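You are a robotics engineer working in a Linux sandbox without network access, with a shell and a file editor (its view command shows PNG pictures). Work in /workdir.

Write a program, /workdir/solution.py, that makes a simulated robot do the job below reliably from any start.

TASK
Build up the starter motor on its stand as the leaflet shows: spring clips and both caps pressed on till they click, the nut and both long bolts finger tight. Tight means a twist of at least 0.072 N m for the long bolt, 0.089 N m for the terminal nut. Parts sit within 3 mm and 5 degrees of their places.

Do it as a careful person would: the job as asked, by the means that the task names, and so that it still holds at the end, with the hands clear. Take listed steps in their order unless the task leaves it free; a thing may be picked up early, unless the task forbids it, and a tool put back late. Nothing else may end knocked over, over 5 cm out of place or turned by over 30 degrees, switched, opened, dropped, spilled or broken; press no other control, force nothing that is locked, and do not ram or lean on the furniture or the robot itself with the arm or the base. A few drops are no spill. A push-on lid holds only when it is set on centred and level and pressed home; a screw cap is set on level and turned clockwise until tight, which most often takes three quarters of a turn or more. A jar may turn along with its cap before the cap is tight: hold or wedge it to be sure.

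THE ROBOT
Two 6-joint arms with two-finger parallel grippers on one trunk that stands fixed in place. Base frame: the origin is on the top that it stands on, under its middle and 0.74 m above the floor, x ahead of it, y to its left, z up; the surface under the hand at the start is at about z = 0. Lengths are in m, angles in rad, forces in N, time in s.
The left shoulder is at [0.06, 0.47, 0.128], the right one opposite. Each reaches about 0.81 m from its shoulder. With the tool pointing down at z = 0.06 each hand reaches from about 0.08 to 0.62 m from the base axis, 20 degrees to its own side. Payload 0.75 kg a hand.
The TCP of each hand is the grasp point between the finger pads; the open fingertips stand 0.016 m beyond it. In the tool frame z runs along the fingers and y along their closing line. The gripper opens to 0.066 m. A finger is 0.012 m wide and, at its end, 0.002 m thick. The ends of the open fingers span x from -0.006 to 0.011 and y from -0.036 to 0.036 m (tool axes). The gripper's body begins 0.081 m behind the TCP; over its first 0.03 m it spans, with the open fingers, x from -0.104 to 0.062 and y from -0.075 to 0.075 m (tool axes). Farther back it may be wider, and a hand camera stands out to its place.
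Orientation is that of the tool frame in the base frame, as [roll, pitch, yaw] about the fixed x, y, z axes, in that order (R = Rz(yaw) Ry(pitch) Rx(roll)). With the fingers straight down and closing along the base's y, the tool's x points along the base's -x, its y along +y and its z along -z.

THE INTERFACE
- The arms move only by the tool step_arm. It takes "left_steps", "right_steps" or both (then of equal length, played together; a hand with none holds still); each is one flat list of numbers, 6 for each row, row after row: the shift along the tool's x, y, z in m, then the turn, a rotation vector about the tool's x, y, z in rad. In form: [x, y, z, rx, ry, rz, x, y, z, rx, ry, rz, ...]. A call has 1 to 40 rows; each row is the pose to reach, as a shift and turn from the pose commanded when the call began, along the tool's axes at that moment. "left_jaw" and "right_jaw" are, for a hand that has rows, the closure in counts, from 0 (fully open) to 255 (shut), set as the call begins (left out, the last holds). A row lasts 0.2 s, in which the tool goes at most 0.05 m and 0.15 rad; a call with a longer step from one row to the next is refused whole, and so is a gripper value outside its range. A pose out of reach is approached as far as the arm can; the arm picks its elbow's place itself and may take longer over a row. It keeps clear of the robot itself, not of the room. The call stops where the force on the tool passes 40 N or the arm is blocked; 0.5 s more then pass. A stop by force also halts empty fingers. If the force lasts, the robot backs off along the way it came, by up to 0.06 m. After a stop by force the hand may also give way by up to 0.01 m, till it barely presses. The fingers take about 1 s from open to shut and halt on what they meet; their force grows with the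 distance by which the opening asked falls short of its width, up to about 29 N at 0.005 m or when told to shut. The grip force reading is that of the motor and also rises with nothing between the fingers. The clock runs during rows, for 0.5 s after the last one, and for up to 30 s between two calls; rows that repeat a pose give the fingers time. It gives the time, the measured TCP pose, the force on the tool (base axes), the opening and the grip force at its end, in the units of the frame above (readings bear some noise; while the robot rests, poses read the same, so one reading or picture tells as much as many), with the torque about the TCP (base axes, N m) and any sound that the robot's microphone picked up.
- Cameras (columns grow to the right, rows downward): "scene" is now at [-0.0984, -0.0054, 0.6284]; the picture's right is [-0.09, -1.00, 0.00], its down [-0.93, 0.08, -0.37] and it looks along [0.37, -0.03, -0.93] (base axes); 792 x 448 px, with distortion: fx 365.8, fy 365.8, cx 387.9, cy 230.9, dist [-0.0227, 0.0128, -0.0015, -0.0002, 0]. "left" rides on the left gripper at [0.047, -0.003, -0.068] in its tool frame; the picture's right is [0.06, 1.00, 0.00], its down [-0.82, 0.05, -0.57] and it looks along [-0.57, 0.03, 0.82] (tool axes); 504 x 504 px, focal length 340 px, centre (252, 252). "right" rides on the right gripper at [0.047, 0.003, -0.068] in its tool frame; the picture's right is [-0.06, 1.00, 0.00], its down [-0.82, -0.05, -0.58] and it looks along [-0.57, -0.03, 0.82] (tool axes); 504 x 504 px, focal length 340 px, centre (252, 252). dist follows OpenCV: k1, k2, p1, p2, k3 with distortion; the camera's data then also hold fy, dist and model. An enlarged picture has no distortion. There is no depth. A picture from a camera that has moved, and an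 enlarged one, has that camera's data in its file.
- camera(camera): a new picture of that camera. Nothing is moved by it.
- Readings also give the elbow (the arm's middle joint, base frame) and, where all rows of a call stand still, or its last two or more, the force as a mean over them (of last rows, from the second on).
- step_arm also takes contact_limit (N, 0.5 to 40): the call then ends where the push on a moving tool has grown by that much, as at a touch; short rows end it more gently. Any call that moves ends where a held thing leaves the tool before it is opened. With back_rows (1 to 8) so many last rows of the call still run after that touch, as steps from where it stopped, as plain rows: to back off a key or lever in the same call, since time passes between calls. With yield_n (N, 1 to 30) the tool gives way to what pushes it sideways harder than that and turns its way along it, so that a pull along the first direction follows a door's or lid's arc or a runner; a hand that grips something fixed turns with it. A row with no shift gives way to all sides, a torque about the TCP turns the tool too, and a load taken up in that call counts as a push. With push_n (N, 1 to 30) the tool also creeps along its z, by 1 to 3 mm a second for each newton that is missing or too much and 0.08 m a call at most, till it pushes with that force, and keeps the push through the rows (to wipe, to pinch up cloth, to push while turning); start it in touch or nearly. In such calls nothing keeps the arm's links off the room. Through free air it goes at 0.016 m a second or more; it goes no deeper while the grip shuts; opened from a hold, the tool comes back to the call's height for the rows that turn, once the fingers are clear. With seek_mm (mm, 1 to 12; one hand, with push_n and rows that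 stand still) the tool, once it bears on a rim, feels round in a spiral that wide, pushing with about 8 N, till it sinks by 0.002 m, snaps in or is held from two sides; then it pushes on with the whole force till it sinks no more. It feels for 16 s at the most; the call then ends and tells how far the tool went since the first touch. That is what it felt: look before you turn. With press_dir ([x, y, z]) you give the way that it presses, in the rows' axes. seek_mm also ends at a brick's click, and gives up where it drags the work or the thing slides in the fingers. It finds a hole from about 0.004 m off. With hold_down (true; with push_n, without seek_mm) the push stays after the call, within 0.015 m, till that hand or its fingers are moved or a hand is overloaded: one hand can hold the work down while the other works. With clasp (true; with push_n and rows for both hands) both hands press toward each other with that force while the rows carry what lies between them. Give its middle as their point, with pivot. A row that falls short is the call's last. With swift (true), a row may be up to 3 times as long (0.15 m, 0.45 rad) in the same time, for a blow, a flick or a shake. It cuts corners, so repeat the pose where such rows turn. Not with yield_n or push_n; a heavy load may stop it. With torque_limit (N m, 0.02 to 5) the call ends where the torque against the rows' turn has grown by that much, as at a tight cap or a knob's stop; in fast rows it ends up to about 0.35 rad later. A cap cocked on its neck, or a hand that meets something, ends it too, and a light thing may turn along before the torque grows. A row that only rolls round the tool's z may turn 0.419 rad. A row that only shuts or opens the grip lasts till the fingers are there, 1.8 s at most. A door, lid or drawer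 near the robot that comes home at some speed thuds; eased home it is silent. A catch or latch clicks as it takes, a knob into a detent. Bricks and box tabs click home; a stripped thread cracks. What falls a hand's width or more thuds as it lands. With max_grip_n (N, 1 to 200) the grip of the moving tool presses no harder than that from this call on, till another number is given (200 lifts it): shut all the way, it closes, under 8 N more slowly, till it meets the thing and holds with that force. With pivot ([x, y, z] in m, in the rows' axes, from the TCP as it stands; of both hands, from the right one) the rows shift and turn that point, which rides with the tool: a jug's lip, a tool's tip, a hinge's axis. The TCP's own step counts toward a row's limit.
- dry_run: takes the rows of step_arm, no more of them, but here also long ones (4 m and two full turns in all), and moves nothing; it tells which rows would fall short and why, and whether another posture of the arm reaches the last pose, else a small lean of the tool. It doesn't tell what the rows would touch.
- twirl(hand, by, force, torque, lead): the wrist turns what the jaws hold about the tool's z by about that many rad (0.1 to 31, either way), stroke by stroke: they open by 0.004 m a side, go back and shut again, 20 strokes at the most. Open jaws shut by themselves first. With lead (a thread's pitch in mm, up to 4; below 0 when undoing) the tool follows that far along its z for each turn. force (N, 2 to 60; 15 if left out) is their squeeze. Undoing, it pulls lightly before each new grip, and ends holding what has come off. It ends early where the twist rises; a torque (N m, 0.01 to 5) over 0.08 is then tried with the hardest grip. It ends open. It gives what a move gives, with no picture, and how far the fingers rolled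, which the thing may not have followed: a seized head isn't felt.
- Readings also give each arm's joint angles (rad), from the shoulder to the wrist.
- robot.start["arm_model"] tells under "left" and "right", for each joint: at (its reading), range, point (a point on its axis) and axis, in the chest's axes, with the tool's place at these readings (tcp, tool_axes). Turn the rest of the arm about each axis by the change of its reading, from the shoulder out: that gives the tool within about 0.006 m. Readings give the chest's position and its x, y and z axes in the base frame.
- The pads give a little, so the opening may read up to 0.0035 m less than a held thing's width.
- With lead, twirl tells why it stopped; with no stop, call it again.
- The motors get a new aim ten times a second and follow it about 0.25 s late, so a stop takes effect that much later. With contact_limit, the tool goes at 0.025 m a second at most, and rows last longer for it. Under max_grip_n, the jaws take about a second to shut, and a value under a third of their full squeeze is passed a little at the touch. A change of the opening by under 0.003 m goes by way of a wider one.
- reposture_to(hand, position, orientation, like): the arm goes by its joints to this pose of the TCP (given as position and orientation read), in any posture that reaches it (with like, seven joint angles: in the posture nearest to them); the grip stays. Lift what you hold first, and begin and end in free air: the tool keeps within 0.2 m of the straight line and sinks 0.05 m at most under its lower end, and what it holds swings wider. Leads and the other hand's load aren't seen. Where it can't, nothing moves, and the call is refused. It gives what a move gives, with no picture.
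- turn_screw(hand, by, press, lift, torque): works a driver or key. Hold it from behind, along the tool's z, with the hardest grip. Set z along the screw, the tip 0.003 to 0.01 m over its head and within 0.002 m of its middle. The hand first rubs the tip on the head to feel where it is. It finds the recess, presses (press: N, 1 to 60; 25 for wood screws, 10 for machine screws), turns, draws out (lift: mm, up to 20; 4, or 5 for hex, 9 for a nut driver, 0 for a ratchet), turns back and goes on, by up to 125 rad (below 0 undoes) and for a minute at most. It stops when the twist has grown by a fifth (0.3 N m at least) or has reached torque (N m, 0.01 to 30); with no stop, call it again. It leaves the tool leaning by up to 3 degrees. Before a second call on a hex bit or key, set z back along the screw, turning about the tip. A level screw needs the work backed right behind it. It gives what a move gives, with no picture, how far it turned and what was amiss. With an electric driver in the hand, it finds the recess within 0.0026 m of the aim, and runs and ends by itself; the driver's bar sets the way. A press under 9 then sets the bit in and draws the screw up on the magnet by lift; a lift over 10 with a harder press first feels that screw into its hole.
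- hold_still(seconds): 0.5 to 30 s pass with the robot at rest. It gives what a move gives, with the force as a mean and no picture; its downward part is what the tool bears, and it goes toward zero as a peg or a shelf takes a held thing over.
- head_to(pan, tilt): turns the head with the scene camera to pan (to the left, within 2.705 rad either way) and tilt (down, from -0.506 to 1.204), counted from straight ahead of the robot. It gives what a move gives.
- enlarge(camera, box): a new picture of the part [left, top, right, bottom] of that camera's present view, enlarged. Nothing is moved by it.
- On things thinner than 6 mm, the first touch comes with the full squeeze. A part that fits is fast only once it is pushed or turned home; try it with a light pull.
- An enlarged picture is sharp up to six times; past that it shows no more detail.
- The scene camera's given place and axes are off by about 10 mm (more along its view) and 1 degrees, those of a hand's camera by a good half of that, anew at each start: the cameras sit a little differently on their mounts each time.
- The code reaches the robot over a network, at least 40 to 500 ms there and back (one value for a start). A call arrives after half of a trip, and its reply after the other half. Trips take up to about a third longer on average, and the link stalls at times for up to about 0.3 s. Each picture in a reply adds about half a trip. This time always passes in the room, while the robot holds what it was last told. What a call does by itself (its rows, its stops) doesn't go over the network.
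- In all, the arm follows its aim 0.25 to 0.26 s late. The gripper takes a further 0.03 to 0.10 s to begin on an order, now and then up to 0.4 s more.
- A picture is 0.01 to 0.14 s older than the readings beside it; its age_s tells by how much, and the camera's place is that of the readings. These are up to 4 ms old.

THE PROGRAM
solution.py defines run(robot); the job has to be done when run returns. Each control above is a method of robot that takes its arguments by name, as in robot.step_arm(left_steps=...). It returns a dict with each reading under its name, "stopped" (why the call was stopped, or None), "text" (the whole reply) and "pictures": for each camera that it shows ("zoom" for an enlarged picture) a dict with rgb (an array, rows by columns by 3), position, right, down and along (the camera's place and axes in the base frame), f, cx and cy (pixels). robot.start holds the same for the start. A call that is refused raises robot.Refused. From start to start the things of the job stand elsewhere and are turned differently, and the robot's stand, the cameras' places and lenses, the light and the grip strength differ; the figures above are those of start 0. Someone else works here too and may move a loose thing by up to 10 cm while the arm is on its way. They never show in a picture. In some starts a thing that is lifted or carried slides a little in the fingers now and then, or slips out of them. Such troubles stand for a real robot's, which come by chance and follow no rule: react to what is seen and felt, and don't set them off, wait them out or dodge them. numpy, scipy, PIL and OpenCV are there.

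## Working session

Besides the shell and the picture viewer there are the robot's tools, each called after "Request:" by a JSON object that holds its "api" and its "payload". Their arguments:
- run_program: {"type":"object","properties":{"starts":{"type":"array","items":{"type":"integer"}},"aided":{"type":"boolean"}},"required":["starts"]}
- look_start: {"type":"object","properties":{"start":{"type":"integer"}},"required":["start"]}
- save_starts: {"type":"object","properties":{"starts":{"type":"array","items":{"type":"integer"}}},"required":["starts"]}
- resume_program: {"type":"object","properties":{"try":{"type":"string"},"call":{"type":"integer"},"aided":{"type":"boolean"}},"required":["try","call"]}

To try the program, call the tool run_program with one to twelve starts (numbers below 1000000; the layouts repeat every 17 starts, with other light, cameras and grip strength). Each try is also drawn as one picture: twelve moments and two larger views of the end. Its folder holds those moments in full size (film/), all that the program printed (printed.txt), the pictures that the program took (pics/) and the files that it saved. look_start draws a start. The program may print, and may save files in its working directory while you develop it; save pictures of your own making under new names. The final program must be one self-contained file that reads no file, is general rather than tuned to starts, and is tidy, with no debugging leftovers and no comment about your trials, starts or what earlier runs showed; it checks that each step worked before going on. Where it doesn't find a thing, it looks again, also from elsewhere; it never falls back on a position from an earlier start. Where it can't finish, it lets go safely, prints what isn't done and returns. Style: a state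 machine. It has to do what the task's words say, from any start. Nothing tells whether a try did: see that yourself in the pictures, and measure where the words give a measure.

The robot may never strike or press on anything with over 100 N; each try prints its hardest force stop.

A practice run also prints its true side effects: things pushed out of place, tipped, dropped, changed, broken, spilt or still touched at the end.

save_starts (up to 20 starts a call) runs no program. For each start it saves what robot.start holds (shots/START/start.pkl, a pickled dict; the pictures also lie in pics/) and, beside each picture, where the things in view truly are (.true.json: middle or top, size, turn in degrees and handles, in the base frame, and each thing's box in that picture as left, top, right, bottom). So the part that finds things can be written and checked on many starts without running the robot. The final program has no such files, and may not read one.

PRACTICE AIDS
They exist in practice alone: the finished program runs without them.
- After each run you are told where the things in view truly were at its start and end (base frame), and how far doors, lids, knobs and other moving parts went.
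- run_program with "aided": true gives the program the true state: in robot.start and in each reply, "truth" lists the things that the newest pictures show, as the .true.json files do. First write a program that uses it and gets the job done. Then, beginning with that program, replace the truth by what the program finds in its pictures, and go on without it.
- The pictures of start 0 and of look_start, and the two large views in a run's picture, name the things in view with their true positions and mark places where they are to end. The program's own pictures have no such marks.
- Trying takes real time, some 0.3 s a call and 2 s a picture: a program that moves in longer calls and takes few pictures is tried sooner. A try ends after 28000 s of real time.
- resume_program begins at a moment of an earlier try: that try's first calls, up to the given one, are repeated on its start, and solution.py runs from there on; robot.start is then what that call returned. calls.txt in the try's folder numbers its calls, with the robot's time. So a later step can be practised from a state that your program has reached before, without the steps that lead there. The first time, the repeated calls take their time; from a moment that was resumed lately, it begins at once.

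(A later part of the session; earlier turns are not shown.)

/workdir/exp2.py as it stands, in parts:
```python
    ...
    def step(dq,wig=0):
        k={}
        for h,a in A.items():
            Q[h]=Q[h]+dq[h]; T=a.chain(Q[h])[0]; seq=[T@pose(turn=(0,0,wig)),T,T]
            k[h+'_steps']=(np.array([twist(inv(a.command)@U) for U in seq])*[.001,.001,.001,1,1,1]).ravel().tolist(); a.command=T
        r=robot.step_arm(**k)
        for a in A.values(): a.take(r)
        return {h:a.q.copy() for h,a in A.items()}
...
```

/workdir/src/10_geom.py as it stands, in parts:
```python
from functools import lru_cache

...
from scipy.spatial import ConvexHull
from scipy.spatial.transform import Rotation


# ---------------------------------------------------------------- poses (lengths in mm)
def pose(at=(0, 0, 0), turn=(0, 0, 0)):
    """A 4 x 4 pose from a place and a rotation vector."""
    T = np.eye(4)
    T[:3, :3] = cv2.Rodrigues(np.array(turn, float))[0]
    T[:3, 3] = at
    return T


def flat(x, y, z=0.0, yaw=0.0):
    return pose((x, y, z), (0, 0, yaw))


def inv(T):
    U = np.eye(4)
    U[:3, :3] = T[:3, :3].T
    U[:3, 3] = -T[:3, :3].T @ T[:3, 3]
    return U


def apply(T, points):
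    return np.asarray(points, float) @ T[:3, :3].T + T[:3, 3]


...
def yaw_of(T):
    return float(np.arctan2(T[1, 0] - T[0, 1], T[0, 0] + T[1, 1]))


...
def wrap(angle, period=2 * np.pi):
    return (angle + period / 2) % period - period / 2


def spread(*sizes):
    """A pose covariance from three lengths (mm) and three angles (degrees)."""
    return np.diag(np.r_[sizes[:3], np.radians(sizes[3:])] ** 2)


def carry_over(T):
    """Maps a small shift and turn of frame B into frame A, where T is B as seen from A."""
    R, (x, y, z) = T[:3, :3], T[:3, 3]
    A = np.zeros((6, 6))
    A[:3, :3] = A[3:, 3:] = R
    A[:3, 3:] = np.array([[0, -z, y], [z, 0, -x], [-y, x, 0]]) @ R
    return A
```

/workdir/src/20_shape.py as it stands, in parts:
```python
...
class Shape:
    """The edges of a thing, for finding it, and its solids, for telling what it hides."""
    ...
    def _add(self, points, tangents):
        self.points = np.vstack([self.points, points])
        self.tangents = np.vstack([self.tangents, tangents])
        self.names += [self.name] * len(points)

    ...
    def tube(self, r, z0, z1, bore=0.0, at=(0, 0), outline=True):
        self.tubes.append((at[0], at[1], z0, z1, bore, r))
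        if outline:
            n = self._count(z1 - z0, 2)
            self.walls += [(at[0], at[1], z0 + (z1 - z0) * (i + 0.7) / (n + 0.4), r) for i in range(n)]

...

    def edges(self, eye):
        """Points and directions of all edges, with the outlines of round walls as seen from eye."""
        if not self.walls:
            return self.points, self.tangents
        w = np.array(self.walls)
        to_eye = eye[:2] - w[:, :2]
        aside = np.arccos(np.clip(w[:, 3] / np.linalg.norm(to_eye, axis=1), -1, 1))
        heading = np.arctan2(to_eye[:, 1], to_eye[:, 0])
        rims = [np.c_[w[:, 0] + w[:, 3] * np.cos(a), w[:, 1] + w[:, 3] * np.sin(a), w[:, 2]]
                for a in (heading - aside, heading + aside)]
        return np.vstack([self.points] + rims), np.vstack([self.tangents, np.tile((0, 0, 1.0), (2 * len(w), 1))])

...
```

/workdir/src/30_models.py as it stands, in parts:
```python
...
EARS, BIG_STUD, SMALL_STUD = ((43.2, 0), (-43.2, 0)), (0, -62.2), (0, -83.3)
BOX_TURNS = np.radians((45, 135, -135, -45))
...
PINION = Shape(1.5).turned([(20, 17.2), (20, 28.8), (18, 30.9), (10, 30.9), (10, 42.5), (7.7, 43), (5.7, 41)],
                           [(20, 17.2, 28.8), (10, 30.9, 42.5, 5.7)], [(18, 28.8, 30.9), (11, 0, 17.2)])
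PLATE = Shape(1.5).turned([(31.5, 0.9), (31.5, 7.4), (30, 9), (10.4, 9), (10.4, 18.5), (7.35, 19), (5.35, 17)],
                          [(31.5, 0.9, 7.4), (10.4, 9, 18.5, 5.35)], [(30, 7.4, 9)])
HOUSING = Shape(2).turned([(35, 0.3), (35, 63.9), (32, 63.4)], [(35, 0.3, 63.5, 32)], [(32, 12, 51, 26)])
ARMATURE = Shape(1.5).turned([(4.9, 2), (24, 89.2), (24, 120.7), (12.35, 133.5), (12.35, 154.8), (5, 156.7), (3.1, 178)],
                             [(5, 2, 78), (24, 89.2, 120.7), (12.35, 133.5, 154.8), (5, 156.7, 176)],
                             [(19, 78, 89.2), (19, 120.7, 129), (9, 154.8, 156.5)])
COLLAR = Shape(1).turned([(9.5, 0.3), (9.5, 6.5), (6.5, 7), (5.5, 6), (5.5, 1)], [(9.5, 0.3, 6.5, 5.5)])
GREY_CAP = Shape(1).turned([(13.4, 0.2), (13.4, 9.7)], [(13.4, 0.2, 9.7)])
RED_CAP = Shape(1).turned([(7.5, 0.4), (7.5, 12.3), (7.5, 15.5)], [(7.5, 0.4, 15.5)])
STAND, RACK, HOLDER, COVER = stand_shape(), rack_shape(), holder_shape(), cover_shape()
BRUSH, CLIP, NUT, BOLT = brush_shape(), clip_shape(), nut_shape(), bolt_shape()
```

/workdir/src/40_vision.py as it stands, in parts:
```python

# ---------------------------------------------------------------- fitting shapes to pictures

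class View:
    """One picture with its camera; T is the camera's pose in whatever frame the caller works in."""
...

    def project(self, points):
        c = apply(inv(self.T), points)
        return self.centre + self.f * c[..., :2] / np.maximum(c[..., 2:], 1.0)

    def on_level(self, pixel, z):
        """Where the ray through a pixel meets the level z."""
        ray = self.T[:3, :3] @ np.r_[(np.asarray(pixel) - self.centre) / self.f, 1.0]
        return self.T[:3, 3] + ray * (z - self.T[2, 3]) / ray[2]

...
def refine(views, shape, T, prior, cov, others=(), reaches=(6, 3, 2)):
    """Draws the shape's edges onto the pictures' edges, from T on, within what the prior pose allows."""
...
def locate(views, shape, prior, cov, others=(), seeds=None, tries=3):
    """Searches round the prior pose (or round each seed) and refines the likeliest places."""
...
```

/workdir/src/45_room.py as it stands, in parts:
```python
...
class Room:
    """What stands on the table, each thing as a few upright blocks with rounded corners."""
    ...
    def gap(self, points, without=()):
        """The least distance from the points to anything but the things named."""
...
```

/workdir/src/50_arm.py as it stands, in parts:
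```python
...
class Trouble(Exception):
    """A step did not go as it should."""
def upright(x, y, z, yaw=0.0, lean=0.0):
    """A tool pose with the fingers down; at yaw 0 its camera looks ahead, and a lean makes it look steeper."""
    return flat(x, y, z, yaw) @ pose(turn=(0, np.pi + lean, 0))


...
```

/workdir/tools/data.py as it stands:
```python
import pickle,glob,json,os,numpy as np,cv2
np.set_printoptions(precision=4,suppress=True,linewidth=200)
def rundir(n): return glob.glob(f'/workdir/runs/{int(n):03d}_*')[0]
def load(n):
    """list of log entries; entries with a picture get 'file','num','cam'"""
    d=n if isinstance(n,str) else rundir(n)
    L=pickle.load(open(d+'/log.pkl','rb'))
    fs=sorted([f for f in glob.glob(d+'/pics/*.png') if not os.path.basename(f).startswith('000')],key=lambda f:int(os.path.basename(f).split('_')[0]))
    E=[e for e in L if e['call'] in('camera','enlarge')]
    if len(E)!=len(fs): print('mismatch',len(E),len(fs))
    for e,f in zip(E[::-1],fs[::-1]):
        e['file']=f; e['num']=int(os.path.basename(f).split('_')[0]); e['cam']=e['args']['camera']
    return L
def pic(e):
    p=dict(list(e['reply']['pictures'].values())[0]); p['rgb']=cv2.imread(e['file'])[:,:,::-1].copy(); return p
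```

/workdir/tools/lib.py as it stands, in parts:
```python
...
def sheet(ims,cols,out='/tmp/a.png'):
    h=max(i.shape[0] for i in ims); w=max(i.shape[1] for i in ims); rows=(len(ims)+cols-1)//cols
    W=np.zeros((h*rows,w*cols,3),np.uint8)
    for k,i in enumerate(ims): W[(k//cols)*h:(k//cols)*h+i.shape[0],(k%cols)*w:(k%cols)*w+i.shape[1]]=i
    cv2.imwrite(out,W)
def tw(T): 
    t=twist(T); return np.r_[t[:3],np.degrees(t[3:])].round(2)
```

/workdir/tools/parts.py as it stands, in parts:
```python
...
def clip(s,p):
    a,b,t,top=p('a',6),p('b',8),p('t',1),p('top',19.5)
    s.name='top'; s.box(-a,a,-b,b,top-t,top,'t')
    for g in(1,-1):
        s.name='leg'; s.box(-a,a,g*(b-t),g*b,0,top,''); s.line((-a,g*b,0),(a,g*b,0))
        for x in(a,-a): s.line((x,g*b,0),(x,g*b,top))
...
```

View /tmp/a.png

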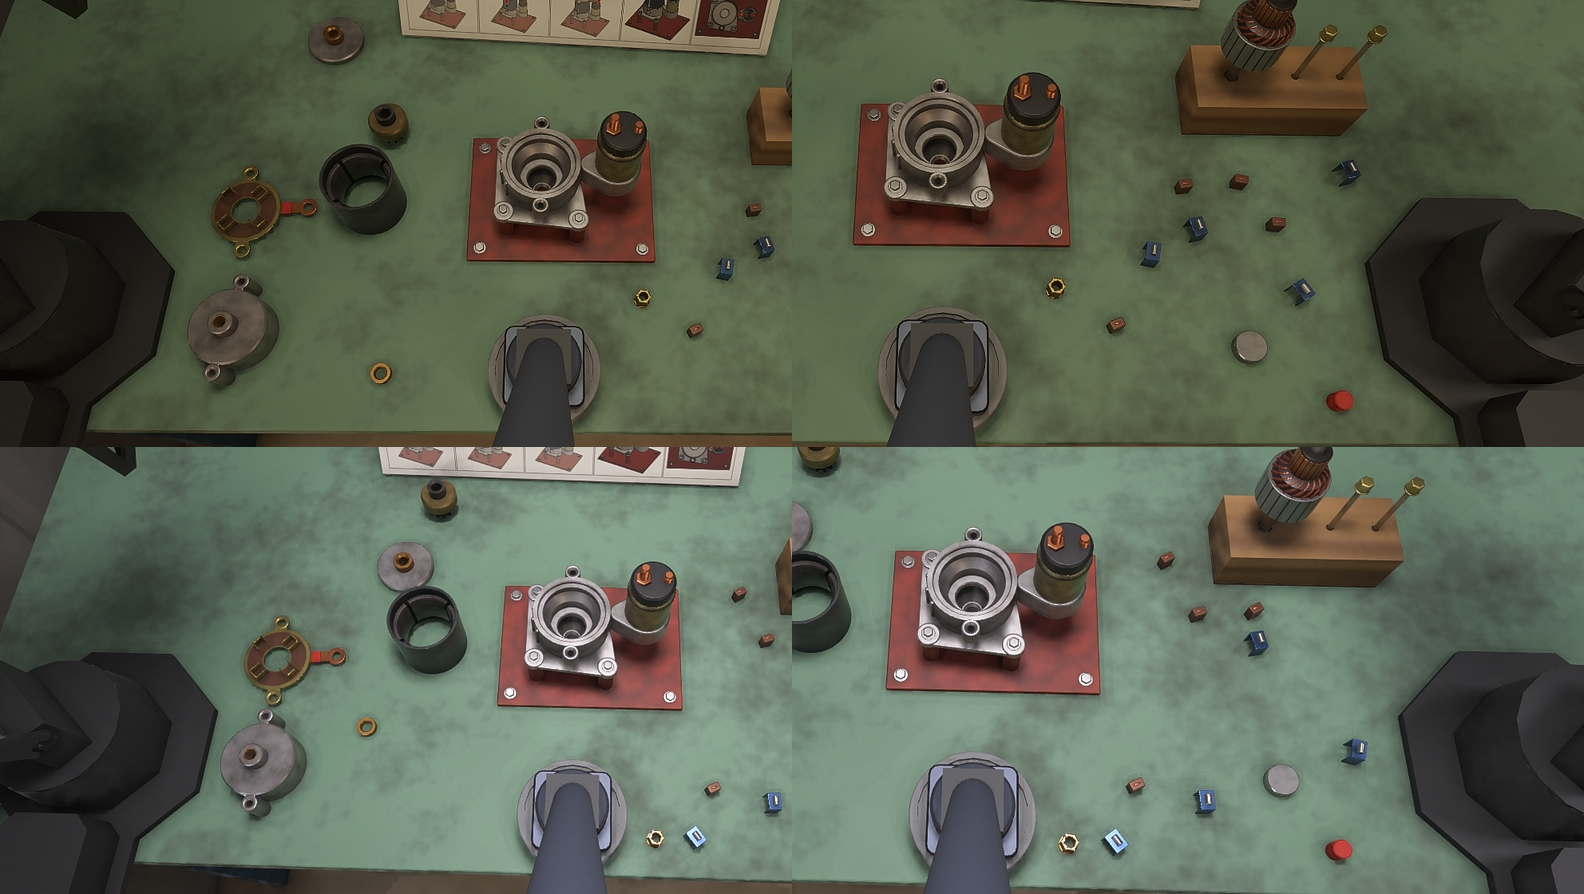

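```bash
cd /workdir && cat > t12.py <<'E'
import sys; sys.path.insert(0,'tools')
from lib import *
import time
SH={'drive pinion':(PINION,20,30),'round centre plate':(PLATE,31,9),'field housing':(HOUSING,35,50),'thrust collar':(COLLAR,9.5,6),'eared end cover':(COVER,35,30),'strapped brush holder':(HOLDER,35,8),'copper brush':(BRUSH,5,12),'spring clip':(CLIP,8,15)}
st={}
for n in (1,2,3,5,7,9,11,13):
    L=load(f'runs/011_start{n}'); vs=[View(pic(e)) for e in L if e['call']=='enlarge']; t0=time.time()
    cam=vs[0].T; N=carry_over(inv(flat(180,0))@cam); cov=N@spread(10,10,18,1,1,1)@N.T+spread(10,10,0.1,.01,.01,3)
    f=locate(vs[::-1],STAND,flat(180,0),cov,seeds=[flat(180,0,z,y) for y in(-.05,0,.05) for z in(-20,0,20)],tries=4); f=refine(vs,STAND,f.T,f.T,cov,(),(3,2,1.5))
    S=flat(184.4,4.5)
    for v in vs: v.T=S@inv(f.T)@cam
    print(n,round(f.score,2),tw(f.T),round(time.time()-t0,1),end=' errs ')
    tr=json.load(open(f'shots/{n}/pics/000_scene.true.json'))['things']
    for t in tr:
        if t['name'] not in SH: continue
        sh,r,z=SH[t['name']]; c=np.array(t['centre'])*1e3; v=vs[int(c[1]<0)]; y=np.radians(t['yaw']+(90 if sh in(COVER,HOLDER) else 0))
        T=flat(c[0],c[1],0,y)@flat(0,18*(sh is HOLDER)); g=locate([v],sh,T,spread(3,3,.5,.2,.2,3)); print(np.round(g.T[:2,3]-T[:2,3]).astype(int),round(g.score,2),end=' ') if n<4 else 0
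        tone=v.tone; ab=np.dstack([tone[...,0]-tone[...,1],tone[...,2]-tone[...,1],tone[...,1]]); med=np.median(ab[ab[...,0]<-0.1],0)
        P=np.array([(x,y_,z) for x in np.linspace(-r,r,15) for y_ in np.linspace(-r,r,15) if x*x+y_*y_<r*r*.8]); p=np.round(v.project(apply(g.T,P))).astype(int)
        st.setdefault(t['name'],[]).append(np.median(ab[p[:,1],p[:,0]]-med,0))
    p=np.round(vs[1].project(np.array([(x,y,0.) for x in range(-20,110,3) for y in range(-350,-60,3)]))).astype(int); p=np.clip(p,0,(791,446)); d=ab[p[:,1],p[:,0]]-med
    print('\n table',med.round(2),np.percentile(d[:,0],[10,50,90]).round(2),np.percentile(d[:,1],[10,50,90]).round(2))
for k,a in st.items(): a=np.array(a); print(k,a.mean(0).round(2),a.min(0).round(2),a.max(0).round(2))
E
python t12.py
```

```text
1 0.69 [180.85  -9.54   1.21  -0.52  -0.08  -1.39] 0.3 errs [-1 -1] 0.63 [ 0 -1] 0.63 [-1  0] 0.72 [-1  1] 0.55 [-1  1] 0.69 [-1  0] 0.56 [-1 -1] 0.68 [-1 -1] 0.68 [-2  0] 0.77 [-2 -1] 0.58 [-1  0] 0.73 [-2  0] 0.71 [-2 -1] 0.7 [-1  0] 0.75 
 table [-0.15 -0.19  5.  ] [-0.01  0.    0.03] [-0.01  0.    0.01]
2 0.68 [195.61  14.52   3.23  -0.14  -0.93   0.33] 0.3 errs [-1 -1] 0.64 [-1 -1] 0.58 [-1  0] 0.59 [-1  0] 0.52 [-1  0] 0.73 [-1 -1] 0.55 [ 0 -1] 0.7 [-1 -1] 0.66 [0 0] 0.68 [-1 -1] 0.7 [-1  0] 0.75 [-1 -1] 0.68 [-1  0] 0.68 [-1 -1] 0.73 
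 table [-0.13 -0.2   5.09] [-0.01  0.    0.03] [-0.01  0.    0.01]
3 0.71 [189.31  21.11   4.18   0.9   -0.04  -0.08] 0.3 errs [-1  0] 0.66 [-1 -1] 0.64 [-1  0] 0.78 [-1  0] 0.6 [-1  1] 0.73 [-1  0] 0.57 [-2 -1] 0.68 [-1 -1] 0.71 [-2  0] 0.72 [-2 -1] 0.72 [-2  0] 0.7 [-2 -1] 0.77 [-2 -1] 0.8 [-2 -1] 0.64 
 table [-0.12 -0.26  4.85] [-0.    0.01  0.04] [-0.01  0.01  0.02]
5 0.7 [193.15  -9.02  -5.83  -0.74  -0.29  -1.55] 0.2 errs 
 table [-0.16 -0.12  5.1 ] [-0.01  0.    0.03] [-0.01  0.    0.02]
7 0.72 [195.09  -4.     5.72   0.14  -0.59  -0.25] 0.3 errs 
 table [-0.19 -0.15  5.25] [-0.01  0.    0.03] [-0.01  0.    0.01]
9 0.71 [186.74  -1.56   0.32   0.24  -0.52   0.29] 0.3 errs 
 table [-0.14 -0.19  5.21] [-0.01  0.    0.03] [-0.01  0.    0.01]
11 0.68 [183.58  -3.71   0.41  -0.62  -0.47   1.29] 0.3 errs 
 table [-0.14 -0.15  4.97] [-0.01  0.    0.03] [-0.01  0.    0.01]
13 0.68 [179.18   9.58  11.31  -0.1   -0.66   0.22] 0.3 errs 
 table [-0.15 -0.15  5.25] [-0.01  0.    0.03] [-0.01  0.    0.01]
drive pinion [ 0.28 -0.11 -0.5 ] [ 0.27 -0.13 -0.6 ] [ 0.29 -0.06 -0.43]
round centre plate [ 0.21  0.13 -0.27] [ 0.21  0.12 -0.38] [ 0.22  0.14 -0.03]
field housing [ 0.07  0.05 -0.74] [ 0.03  0.03 -0.86] [ 0.1   0.1  -0.45]
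strapped brush holder [ 0.38 -0.04 -0.68] [ 0.37 -0.05 -0.7 ] [ 0.39  0.   -0.65]
thrust collar [ 0.29 -0.2  -0.17] [ 0.17 -0.26 -0.24] [ 0.37 -0.05  0.02]
eared end cover [ 0.21  0.13 -0.18] [ 0.2   0.13 -0.25] [ 0.21  0.14 -0.09]
copper brush [ 0.45 -0.02 -0.43] [ 0.43 -0.06 -0.55] [ 0.48  0.01 -0.19]
spring clip [-0.01  0.32 -0.49] [-0.03  0.17 -0.83] [0.05 0.36 0.18]
```

```bash
cd /workdir
cat > t12.py <<'E'
import sys; sys.path.insert(0,'tools')
from lib import *
ims=[]
for n in (2,3,5,9):
    L=load(f'runs/011_start{n}'); vs=[View(pic(e)) for e in L if e['call'] in('camera','enlarge')]
    cam=vs[0].T; N=carry_over(inv(flat(180,0))@cam); cov=N@spread(10,10,18,1,1,1)@N.T+spread(10,10,0.1,.01,.01,3)
    f=locate(vs[:0:-1],STAND,flat(180,0),cov,seeds=[flat(180,0,z,y) for y in(-.05,0,.05) for z in(-20,0,20)],tries=4); f=refine(vs[1:],STAND,f.T,f.T,cov,(),(3,2,1.5))
    for v in vs: v.T=flat(185.5,5)@inv(f.T)@cam
    def tint(v):
        t=v.tone; ab=np.dstack([t[...,0]-t[...,1],t[...,2]-t[...,1],t[...,1]]); return ab-np.median(ab[ab[...,0]<-0.1],0)
    v=vs[0]; ab=tint(v); m=((ab[...,2]>-0.05)&(ab[...,0]>0.1)&(ab[...,0]<0.3)&(ab[...,1]>-0.05)).astype(np.uint8)
    cs=cv2.findContours(m,cv2.RETR_EXTERNAL,cv2.CHAIN_APPROX_SIMPLE)[0]; ims.append(cv2.resize(np.where(m[...,None]>0,(255,0,255),v.rgb[:,:,::-1]).astype(np.uint8),None,fx=.8,fy=.8))
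    c=max([c for c in cs if 250<c[:,0,0].mean()<520],key=cv2.contourArea); q=cv2.approxPolyDP(cv2.convexHull(c),6,True)[:,0]; q=q[np.argsort(-q[:,1])]
    a,b=v.on_level(q[0],0),v.on_level(q[1],0); u=(b-a)/np.linalg.norm(b-a); print(n,a.round(),b.round(),np.linalg.norm(b-a).round(),end=' ')
    for p in q[2:4]:
        e=v.T[:3,3]; r=v.on_level(p,0)-e; o=min((a,b),key=lambda o:abs(v.project(o)[0]-p[0])); t=(o-e)@u/(r@u); P=e+t*r-o; print('top',p,np.hypot(*P[:2]).round(),P[2].round(),end=' ')
    v=vs[2]; ab=tint(v); col=lambda P:np.median(ab[tuple(np.round(v.project(np.array(P,float))).astype(int).T[::-1])],0).round(2)
    print('\n rack',col([(240,y,54) for y in range(-350,-280,3)]),col([(227,y,25) for y in range(-350,-230,3)]),'plate',col([(122,y,4) for y in range(-80,50,3)]))
    pts={3:[(1057-792,288,7),(1250-792,347,12),(1340-792,400,7)],5:[(1069-792,843-447,7),(1281-792,780-447,12),(1339-792,850-447,7)]}.get(n,[])
    for x,y,r in pts: print('  ',np.median(ab[y-r:y+r,x-r:x+r].reshape(-1,3),0).round(2),v.on_level((x,y),10).round())
sheet(ims,2)
E
python t12.py
```

```text
2 [ 344. -249.    0.] [396. 172.   0.] 425.0 top [524   0] 156.0 255.0 top [303   0] 140.0 235.0 
 rack [ 0.41 -0.12 -0.38] [ 0.37 -0.13 -0.72] plate [ 0.62  0.09 -0.44]
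3 [ 371. -251.    0.] [397. 171.   0.] 422.0 top [516   0] 149.0 253.0 top [300   0] 145.0 233.0 
 rack [ 0.4  -0.09 -0.39] [ 0.38 -0.11 -0.78] plate [ 0.61  0.11 -0.45]
   [ 0.27 -0.2  -0.52] [ 74. -96.  10.]
   [0.19 0.14 0.03] [  25. -254.   10.]
   [ 0.99  0.09 -0.56] [ -18. -321.   10.]
5 [ 396. -185.    0.] [409. 236.   0.] 421.0 top [500   0] 128.0 210.0 top [276   0] 115.0 207.0 
 rack [ 0.41 -0.13 -0.37] [ 0.33 -0.13 -0.87] plate [ 0.6   0.09 -0.38]
   [ 0.22 -0.05 -0.25] [-16. -79.  10.]
   [0.19 0.13 0.03] [  40. -257.   10.]
   [ 1.01  0.06 -0.58] [ -16. -296.   10.]
9 [324. 344.   0.] [430. -64.  -0.] 422.0 top [155   0] 134.0 224.0 top [413   0] 98.0 172.0 
 rack [ 0.42 -0.13 -0.4 ] [ 0.37 -0.15 -0.76] plate [ 0.63  0.1  -0.43]
```

View /tmp/a.png

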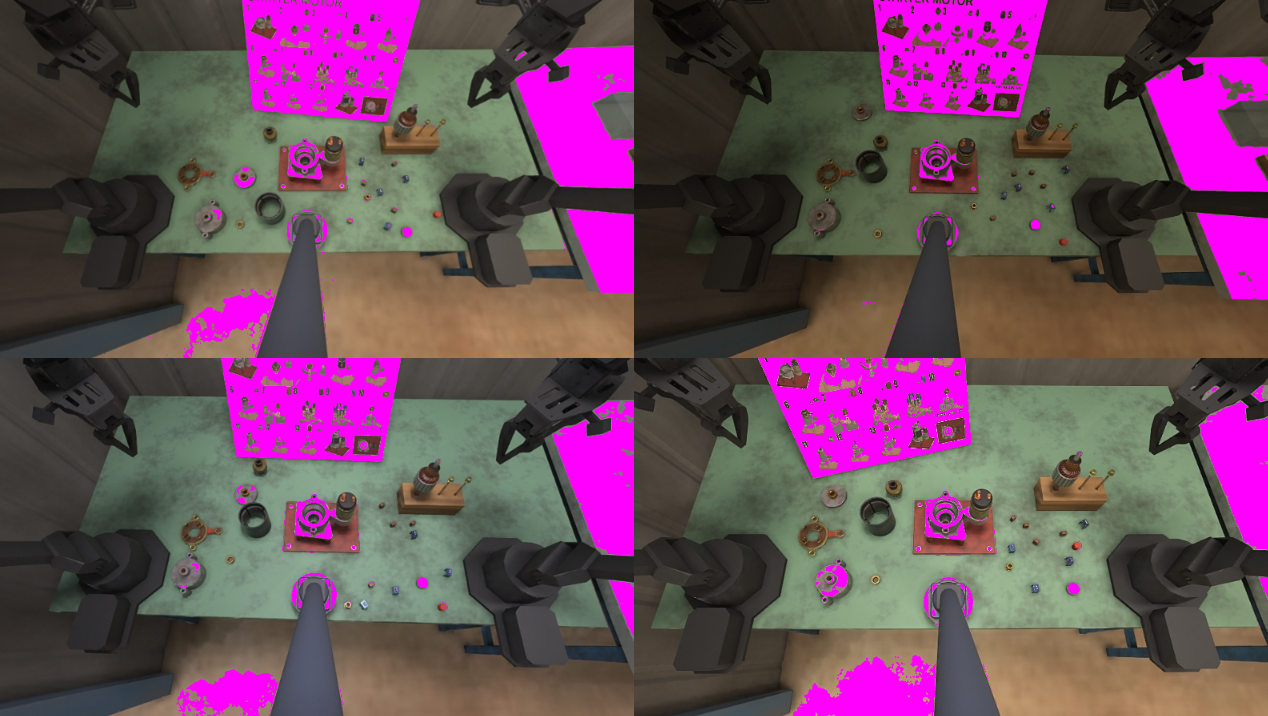

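```bash
cd /workdir && python - <<'E'
s=open('src/20_shape.py').read()
s=s.replace('''    def edges(self, eye):''','''    def add(self, other, T):
        """Takes in another shape that stands upright at T."""
        T = flat(*T[:3, 3], yaw_of(T))
        R, t = T[:3, :3], T[:3, 3]
        self._add(apply(T, other.points), other.tangents @ R.T)
        self.walls += [(*apply(T, wall[:3]), wall[3]) for wall in other.walls]
        self.tubes += [(*apply(T, tube[:3]), tube[3] + t[2], *tube[4:]) for tube in other.tubes]
        self.blocks += [np.c_[faces[:, :3] @ R.T, faces[:, 3] - faces[:, :3] @ R.T @ t] for faces in other.blocks]

    def edges(self, eye):''')
open('src/20_shape.py','w').write(s)
s=open('src/40_vision.py').read()
s=s.replace('''    def project(self, points):''','''    @cached_property
    def tint(self):
        """Each pixel's redness, blueness and brightness, beside those of the green table."""
        red, green, blue = self.tone.transpose(2, 0, 1)
        tint = np.dstack([red - green, blue - green, green])
        some = tint[::4, ::4].reshape(-1, 3)
        some = some[some[:, 0] <= np.percentile(some[:, 0], 10) + 0.05]
        return tint - np.median(some, axis=0)

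    def project(self, points):''')
s=s.rstrip('\n')+'''


def patches(view, tint, radius, height):
    """Places on the table where the picture has a patch of this tint and size, the plainest first."""
    size = radius * view.f / np.linalg.norm(view.on_level(view.size / 2, 0) - view.T[:3, 3]) if view.T[2, 2] < -0.3 else radius
    like = np.exp(-0.5 * (((view.tint - tint) / (0.09, 0.09, 0.45)) ** 2).sum(2)).astype(np.float32)
    patch = cv2.GaussianBlur(like, (0, 0), 0.6 * size) - 0.6 * cv2.GaussianBlur(like, (0, 0), 1.6 * size)
    peaks = np.argwhere((patch >= cv2.dilate(patch, np.ones((2 * int(size) + 1,) * 2, np.uint8))) & (patch > 0.04))
    return [(float(patch[i, j]), view.on_level((j, i), height)) for i, j in peaks[np.argsort(-patch[tuple(peaks.T)])]]
'''
open('src/40_vision.py','w').write(s)
s=open('src/10_geom.py').read()
s=s.replace("from functools import lru_cache","from dataclasses import dataclass\nfrom functools import cached_property, lru_cache")
open('src/10_geom.py','w').write(s)
s=open('src/45_room.py').read()
s=s.rstrip('\n')+'''

    def screens(self, point, eye):
        """Whether the point lies in or behind something, as seen from eye."""
        return self.gap(np.linspace(point, point + 0.7 * (eye - point), 90)) < 0
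'''
open('src/45_room.py','w').write(s)
E
cat > src/35_parts.py <<'E'


@dataclass(frozen=True, eq=False)
class Kind:
    """What is known of a kind of part."""
    name: str
    shape: Shape
    radius: float
    height: float
    tint: tuple                 # see View.tint
    width: float                # between the fingers
    tips: float                 # height of the fingertips on it
    period: float = 0           # degrees after which it looks the same again; 0 if it is round
    grips: tuple = ()           # the hand's turns on it in degrees, where not any will do
    aside: float = 0.0          # how far from its axis it is gripped
    across: float = 4.0         # where it lies across the fingers
    lean: float = 0.0           # tall parts are held aslant, or the arm could not lift them over the motor
    extras: tuple = ()          # blocks that stand out of its round body, see Room.put

    @property
    def blocks(self):
        return ((0, 0, 0, 0, self.radius, self.height),) + self.extras

    def turns(self, step):
        """Yaws, step degrees apart, that cover all its looks."""
        return np.radians(np.arange(0, self.period or 1, step))

    def grip(self, turn):
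        """The tool's pose on the part, with the hand turned so."""
        return flat(0, 0, 0, turn) @ upright(0, self.aside, self.tips, 0, self.lean) @ pose((-self.across, 0, -15.5))


HEXAGON = (0, 60, 120, 180, 240, 300)
pinion = Kind("drive pinion", PINION, 20, 43, (0.28, -0.11, -0.5), 20, 33.5)
plate = Kind("centre plate", PLATE, 31.5, 10, (0.21, 0.13, -0.25), 21, 11.5, extras=((0, 0, 0, 0, 10.5, 19),))
housing = Kind("field housing", HOUSING, 35, 64, (0.07, 0.05, -0.8), 3, 55, aside=33.5)
armature = Kind("armature", ARMATURE, 5, 178, (0.2, 0.05, -0.3), 24.7, 139, lean=-0.28,
                extras=((0, 0, 0, 0, 24.5, 128), (0, 0, 0, 0, 12.5, 156)))
holder = Kind("brush holder", HOLDER, 35, 16, (0.38, -0.04, -0.68), 57, 10, 360, (45, 135, 225, 315),
              extras=((0, 0, 43, 0, 8, 8), (0, -45, 0, 17, 9, 8)))
nut = Kind("terminal nut", NUT, 8, 16, (0.27, -0.16, -0.4), 13, 5, 60, HEXAGON, across=1.0)
brush = Kind("brush", BRUSH, 7, 16, (0.45, -0.02, -0.43), 8, 10, 180, (0, 180))
clip = Kind("spring clip", CLIP, 10, 24, (0, 0.3, -0.3), 16.3, 10, 180, (0, 180))
collar = Kind("thrust collar", COLLAR, 9.5, 7, (0.32, -0.2, -0.15), 19, 2)
cover = Kind("end cover", COVER, 35.5, 32, (0.21, 0.13, -0.2), 22, 35, 180, extras=((0, 0, 43, 0, 7.5, 32), (0, 0, 0, 0, 11, 46)))
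bolt = Kind("long bolt", BOLT, 6.5, 117, (0.2, -0.15, -0.2), 10, 110.5, 60, HEXAGON, lean=-0.28)
red_cap = Kind("red cap", RED_CAP, 7.5, 17, (1.0, 0.08, -0.57), 15, 8)
grey_cap = Kind("grey cap", GREY_CAP, 13.5, 11, (0.19, 0.13, -0.1), 26.8, 3.5)
RACK_HOLES = ((armature, 39), (bolt, -18), (bolt, -58))


@dataclass(frozen=True, eq=False)
class Step:
    """One part of the leaflet and how it goes on."""
    kind: Kind
    on: Kind                    # the part that gives it its place; None for the stand
    seat: tuple                 # x, y, z and yaw on that part
    entry: float                # how far above its seat it may first touch
    aims: tuple = ()            # the ways that the hand may face there in degrees, where not any will do
    click: bool = False
    torque: float = 0.0         # N m that count as tight


STEPS = [
    Step(pinion, None, (0, 0, 34, 0), 48),
    Step(plate, None, (0, 0, 77.3, 0), 5),
    Step(housing, None, (0, 0, 81.3, 0), 16),
    Step(armature, None, (0, 0, 13, 0), 133),
    Step(holder, None, (0, 0, 141.3, 0), 51),
    Step(nut, None, (*BIG_STUD, 148.5, 0), 14, torque=0.089),
    *(Step(brush, holder, (21.2 * np.cos(a), 21.2 * np.sin(a), 8, a), 9, (np.degrees(a) + 180,)) for a in BOX_TURNS),
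    *(Step(clip, holder, (21.5 * np.cos(a), 21.5 * np.sin(a), 8, a), 17, (np.degrees(a) + 180,), True) for a in BOX_TURNS),
    Step(collar, armature, (0, 0, 156.7, 0), 22, (0, -90, 180, 90)),
    Step(cover, holder, (0, 0, 8, 0), 42),
    *(Step(bolt, cover, (*at, 31.7 - 108, 0), 109, torque=0.072) for at in EARS),
    Step(red_cap, None, (*SMALL_STUD, 140, 0), 11, click=True),
    Step(grey_cap, cover, (0, 0, 38, 0), 9, click=True),
]
E
cat > src/55_table.py <<'E'


# ---------------------------------------------------------------- what lies where

@dataclass(eq=False)
class Part:
    kind: Kind
    T: np.ndarray


class Table:
    """Keeps track of the stand, of the parts on it and of the loose ones."""

    def __init__(self, robot):
        self.robot, self.room = robot, Room()
        self.stand, self.fitted, self.loose = None, {}, []
        self.correction = np.eye(4)
        self.room.put("table", np.eye(4), [(0, 0, 900, 900, 0, 0)])
        self.put_robot(np.eye(4))

    def put_robot(self, T):
        self.room.put("pole", T, [(0, 0, 0, 0, 50, 22), (0, 0, 0, 0, 35, 60), (0, 0, 0, 0, 27, 700)])
        for side, y in (("left", 470), ("right", -470)):
            self.room.put(side, T, [(60, y, 0, 0, 110, 22), (60, y, 0, 0, 68, 430), (-60, y, 40, 40, 15, 80)])

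    def put(self, part, T):
        part.T = T
        self.room.put(part, flat(*T[:3, 3], yaw_of(T)), part.kind.blocks)

    def forget(self, part):
        self.room.things.pop(part, None)
        self.loose = [other for other in self.loose if other is not part]

    def base_of(self, step):
        """The fitted part that gives this step's part its place."""
        return next((part for part in self.fitted.values() if part.kind is step.on), None)

    def seat(self, step):
        base = self.base_of(step).T if step.on else self.stand
        return flat(*base[:3, 3], yaw_of(base)) @ flat(*step.seat)

    def motor(self, but=None):
        """The stand with all that is fitted to it, as one shape in the stand's frame."""
        shape = Shape()
        shape.add(STAND, np.eye(4))
        for part in self.fitted.values():
            if part is not but:
                shape.add(part.kind.shape, inv(self.stand) @ part.T)
        return shape

    def overview(self):
        """The whole picture of the head's camera, and enlarged ones of the table's left and right half."""
        views = [View(self.robot.camera(camera="scene")["pictures"]["scene"])]
        for xs, ys in (((-70, 470), (-100, 430)), ((-70, 430), (100, -440))):
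            corners = views[0].project([(x, y, 0) for x in xs for y in ys])
            box = np.clip([corners.min(0), corners.max(0)], 0, views[0].size).astype(int)
            views.append(View(self.robot.enlarge(camera="scene", box=box.ravel().tolist())["pictures"]["zoom"]))
        for view in views:
            view.T = self.correction @ view.T
        return views

    def find_stand(self, views):
        """Finds the stand, and by it how the head's camera truly sits."""
        fits = []
        for _, at in patches(views[0], (0.61, 0.1, -0.43), 70, 4)[:2]:
            guess = flat(at[0] + 10, at[1] + 20)
            cov = carried(spread(10, 10, 18, 1, 1, 1), inv(guess) @ views[0].T) + spread(18, 18, 0.1, 0.01, 0.01, 8)
            seeds = [guess @ flat(0, 0, z, yaw) for yaw in np.radians(range(-21, 22, 3)) for z in (-15, 15)]
            fit = locate(views[1:], STAND, guess, cov, seeds=seeds, tries=4)
            fits.append(refine(views[1:], STAND, fit.T, fit.T, cov, reaches=(3, 2, 1.5)))
        fit = max(fits, key=lambda fit: fit.score, default=None)
        if fit is None or fit.score < 0.45:
            raise Trouble("the stand is not to be seen")
        self.stand = flat(*fit.T[:2, 3], 0, yaw_of(fit.T))
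        self.correction = self.stand @ inv(fit.T)
        for view in views:
            view.T = self.correction @ view.T
        self.room.put("stand", self.stand, [(0, -20, 70, 95, 0, 10), (-4, 0, 41, 37, 9, 58), (0, 0, 0, 0, 37, 81.5),
                                            (0, 0, 43, 0, 7.5, 81.5), (0, -71.2, 0, 0, 22, 141), (0, -45, 0, 10, 20, 81),
                                            (*BIG_STUD, 0, 0, 4, 162), (*SMALL_STUD, 0, 0, 4, 151)])

    def find_leaflet(self, view):
        """The leaflet is white and leans back from its lower edge."""
        red, blue, light = view.tint.transpose(2, 0, 1)
        white = ((light > -0.05) & (red > 0.1) & (red < 0.3) & (blue > -0.05)).astype(np.uint8)
        _, labels, stats, middles = cv2.connectedComponentsWithStats(white)
        for n in np.argsort(-stats[1:, cv2.CC_STAT_AREA])[:4] + 1:
            x, y, _ = view.on_level(middles[n], 100)
            if x > 300 and abs(y) < 350:
                columns = np.flatnonzero((labels == n).any(0))
                lowest = len(labels) - 1 - (labels == n)[::-1].argmax(0)[columns]
                slope, row = siegelslopes(lowest, columns)
                along = columns[np.abs(row + slope * columns - lowest) < 2.5]
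                a, b = (view.on_level((column, row + slope * column), 0) for column in along[[0, -1]])
                T = flat(*(a + b)[:2] / 2, 0, np.arctan2(b[0] - a[0], a[1] - b[1]))
                half = np.linalg.norm(b - a) / 2 + 5
                self.room.put("leaflet", T, [(0.58 * z + 60, 0, 65, half, 0, z + 10) for z in range(0, 300, 20)])
                return

    def find_rack(self, view):
        """Finds the wooden rack; gives the places of its holes, the armature's first."""
        self.room.things.pop("rack", None)
        fits = [locate([view], RACK, flat(*at[:2]), spread(15, 15, 1, 0.3, 0.3, 30),
                       seeds=[flat(*at[:2], 0, yaw) for yaw in np.radians(range(-90, 90, 6))])
                for _, at in patches(view, (0.4, -0.12, -0.5), 45, 40)[:2]]
        fit = max(fits, key=lambda fit: fit.score, default=None)
        if fit is None or fit.score < 0.25:
            raise Trouble("the rack is not to be seen")
        T = flat(*fit.T[:2, 3], 0, wrap(yaw_of(fit.T), np.pi))
        self.room.put("rack", T, [(0, 0, 32, 75, 0, 54)])
        return T

    def find_in_rack(self, view, wanted):
        rack = self.find_rack(view)
        for kind, y in RACK_HOLES:
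            if kind in wanted:
                hole = rack @ flat(0, y, 4)
                fit = locate([view], kind.shape, hole, spread(2, 2, 1.5, 0.7, 0.7, 30), [(RACK, rack, 0)],
                             [hole @ flat(0, 0, 0, turn) for turn in kind.turns(15)])
                if fit.score > 0.3:
                    self.add(kind, fit.T, wanted)

    def add(self, kind, T, wanted):
        self.loose.append(Part(kind, T))
        self.put(self.loose[-1], T)
        wanted.remove(kind)

    def sightings(self, view, kind, count):
        """Where parts of this kind seem to stand in one view, each with how well it fits."""
        found, eye = [], view.T[:3, 3]
        places = [(plain, at) for plain, at in patches(view, kind.tint, kind.radius, 0.7 * kind.height)[:60]
                  if -60 < at[0] < 520 and abs(at[1]) < 520 and not self.room.screens(at, eye)]
        for plain, at in places[:count + 3]:
            guess, off = flat(*at[:2]), 2 + kind.radius / 4
            fit = locate([view], kind.shape, guess, spread(off, off, 1, 0.4, 0.4, 1 + kind.period), (),
                         [guess @ flat(0, 0, 0, turn) for turn in kind.turns(12)])
            if fit.score > 0.4:
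                found.append((fit.score + 0.5 * min(plain, 0.3), kind, fit.T))
        return found

    def find_loose(self, views, wanted):
        """Finds the wanted parts, the large ones first, and strikes them from that list."""
        for large in (True, False):
            kinds = {kind for kind in wanted if (kind.radius >= 20) == large and not kind.lean}
            found = [one for view in views for kind in kinds for one in self.sightings(view, kind, wanted.count(kind))]
            for merit, kind, T in sorted(found, key=lambda one: -one[0]):
                if kind in wanted and self.room.gap(T[None, :3, 3] + (0, 0, 3), ("table",)) > 0.3 * kind.radius:
                    self.add(kind, flat(*T[:2, 3], 0, yaw_of(T)), wanted)

    def survey(self, wanted):
        """Looks over the table anew; gives the kinds that are wanted and were not found."""
        views, wanted = self.overview(), list(wanted)
        if self.stand is None:
            self.find_stand(views)
        for part in self.loose:
            self.forget(part)
        self.find_leaflet(views[0])
        self.find_in_rack(views[2], wanted)
        self.find_loose(views[1:], wanted)
        return wanted
E
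python - <<'E'
s=open('/workdir/src/10_geom.py').read()
s=s.replace("from scipy.spatial.transform import Rotation\n","from scipy.spatial.transform import Rotation\nfrom scipy.stats import siegelslopes\n")
s=s.replace('''def carry_over(T):''','''def carried(cov, T):
    """A pose covariance of frame B as one of frame A, where T is B as seen from A."""
    A = carry_over(T)
    return A @ cov @ A.T


def carry_over(T):''')
open('/workdir/src/10_geom.py','w').write(s)
E
cat > t13.py <<'E'
import sys; sys.path.insert(0,'tools')
from lib import *
import time
class Rb:
    def __init__(s,L): s.p=[pic(e) for e in L if 'file' in e]
    def camera(s,camera): return dict(pictures=dict(scene=s.p.pop(0)))
    def enlarge(s,camera,box): return dict(pictures=dict(zoom=s.p.pop(0)))
NM={'drive pinion':pinion,'round centre plate':plate,'field housing':housing,'thrust collar':collar,'eared end cover':cover,'strapped brush holder':holder,'copper brush':brush,'spring clip':clip,'small armature':armature,'long bolt':bolt}
for n in (1,2,3,5,7,9,11,13):
    L=load(f'runs/011_start{n}'); T=Table(Rb(L)); t0=time.time(); miss=T.survey([s.kind for s in STEPS]); W=flat(185.5,5)@inv(T.stand)
    tr=json.load(open(f'shots/{n}/pics/000_scene.true.json'))['things']; bad=[]
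    for t in tr:
        k=NM[t['name']]; c=np.array(t['centre'])*1e3; y=np.radians(t['yaw']+(90 if k in(cover,holder) else 0)); G=flat(c[0],c[1],0,y)@flat(0,18*(k is holder))
        e=min([(np.linalg.norm((W@p.T)[:2,3]-G[:2,3]),np.degrees(wrap(yaw_of(W@p.T)-y,np.radians(k.period))) if k.period>60 else 0) for p in T.loose if p.kind is k],default=(99,0))
        if e[0]>3 or abs(e[1])>8: bad.append((k.name,np.round(e)))
    print(n,round(time.time()-t0,1),'missing',[k.name for k in miss],'bad',bad,[(p.kind.name[:5],(W@p.T)[:2,3].round()) for p in T.loose if p.kind in(nut,red_cap,grey_cap,bolt)],T.room.things['leaflet'][0,:5].round(1))
E
python t13.py
```

```text
1 10.6 missing ['brush'] bad [('thrust collar', array([293.,   0.])), ('brush', array([83., 62.]))] [('long ', array([ 260., -311.])), ('long ', array([ 260., -351.])), ('red c', array([  23., -292.])), ('grey ', array([ -20., -240.])), ('termi', array([-6., 76.]))] [438.  -91.5  -0.3  65.  204.6]
2 10.5 missing ['armature', 'terminal nut', 'thrust collar', 'long bolt', 'long bolt'] bad [('armature', array([99,  0])), ('thrust collar', array([99,  0])), ('brush', array([  3., -89.])), ('long bolt', array([99,  0]))] [('red c', array([  43., -347.])), ('grey ', array([  -2., -260.]))] [437.6 -34.5  -0.1  65.  216.9]
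3 9.2 missing [] bad [('drive pinion', array([427.,   0.])), ('centre plate', array([601.,   0.])), ('armature', array([4., 0.]))] [('long ', array([ 260., -311.])), ('long ', array([ 260., -352.])), ('red c', array([ -18., -322.])), ('termi', array([-58.,  58.])), ('grey ', array([  25., -255.]))] [446.9 -28.8  -0.1  65.  217.2]
5 8.9 missing [] bad [('brush', array([ 1., 12.]))] [('long ', array([ 260., -311.])), ('long ', array([ 260., -352.])), ('red c', array([ -16., -297.])), ('termi', array([-16., -79.])), ('grey ', array([  40., -259.]))] [471.    2.1  -0.1  65.  217.9]
7 9.6 missing ['armature', 'terminal nut', 'long bolt', 'long bolt'] bad [('armature', array([99,  0])), ('spring clip', array([162., -36.])), ('long bolt', array([99,  0]))] [('red c', array([  -7., -333.])), ('grey ', array([  -8., -277.]))] [445.2 133.1   0.1  65.  216.8]
9 8.0 missing [] bad [('armature', array([3., 0.])), ('spring clip', array([106., -15.]))] [('long ', array([ 260., -310.])), ('long ', array([ 261., -351.])), ('red c', array([ 132., -300.])), ('termi', array([ -57., -115.])), ('grey ', array([  32., -277.]))] [434.7 151.    0.3  65.  217.1]
11 10.9 missing ['armature'] bad [('armature', array([99,  0]))] [('long ', array([ 261., -311.])), ('long ', array([ 260., -351.])), ('red c', array([  80., -312.])), ('termi', array([ -57., -252.])), ('grey ', array([  17., -280.]))] [466.9  94.   -0.   65.  216.8]
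13 10.7 missing [] bad [('armature', array([4., 0.]))] [('long ', array([ 261., -311.])), ('long ', array([ 261., -351.])), ('red c', array([  59., -326.])), ('grey ', array([  20., -155.])), ('termi', array([  91., -128.]))] [469.6 -33.5  -0.   65.  217.5]
```

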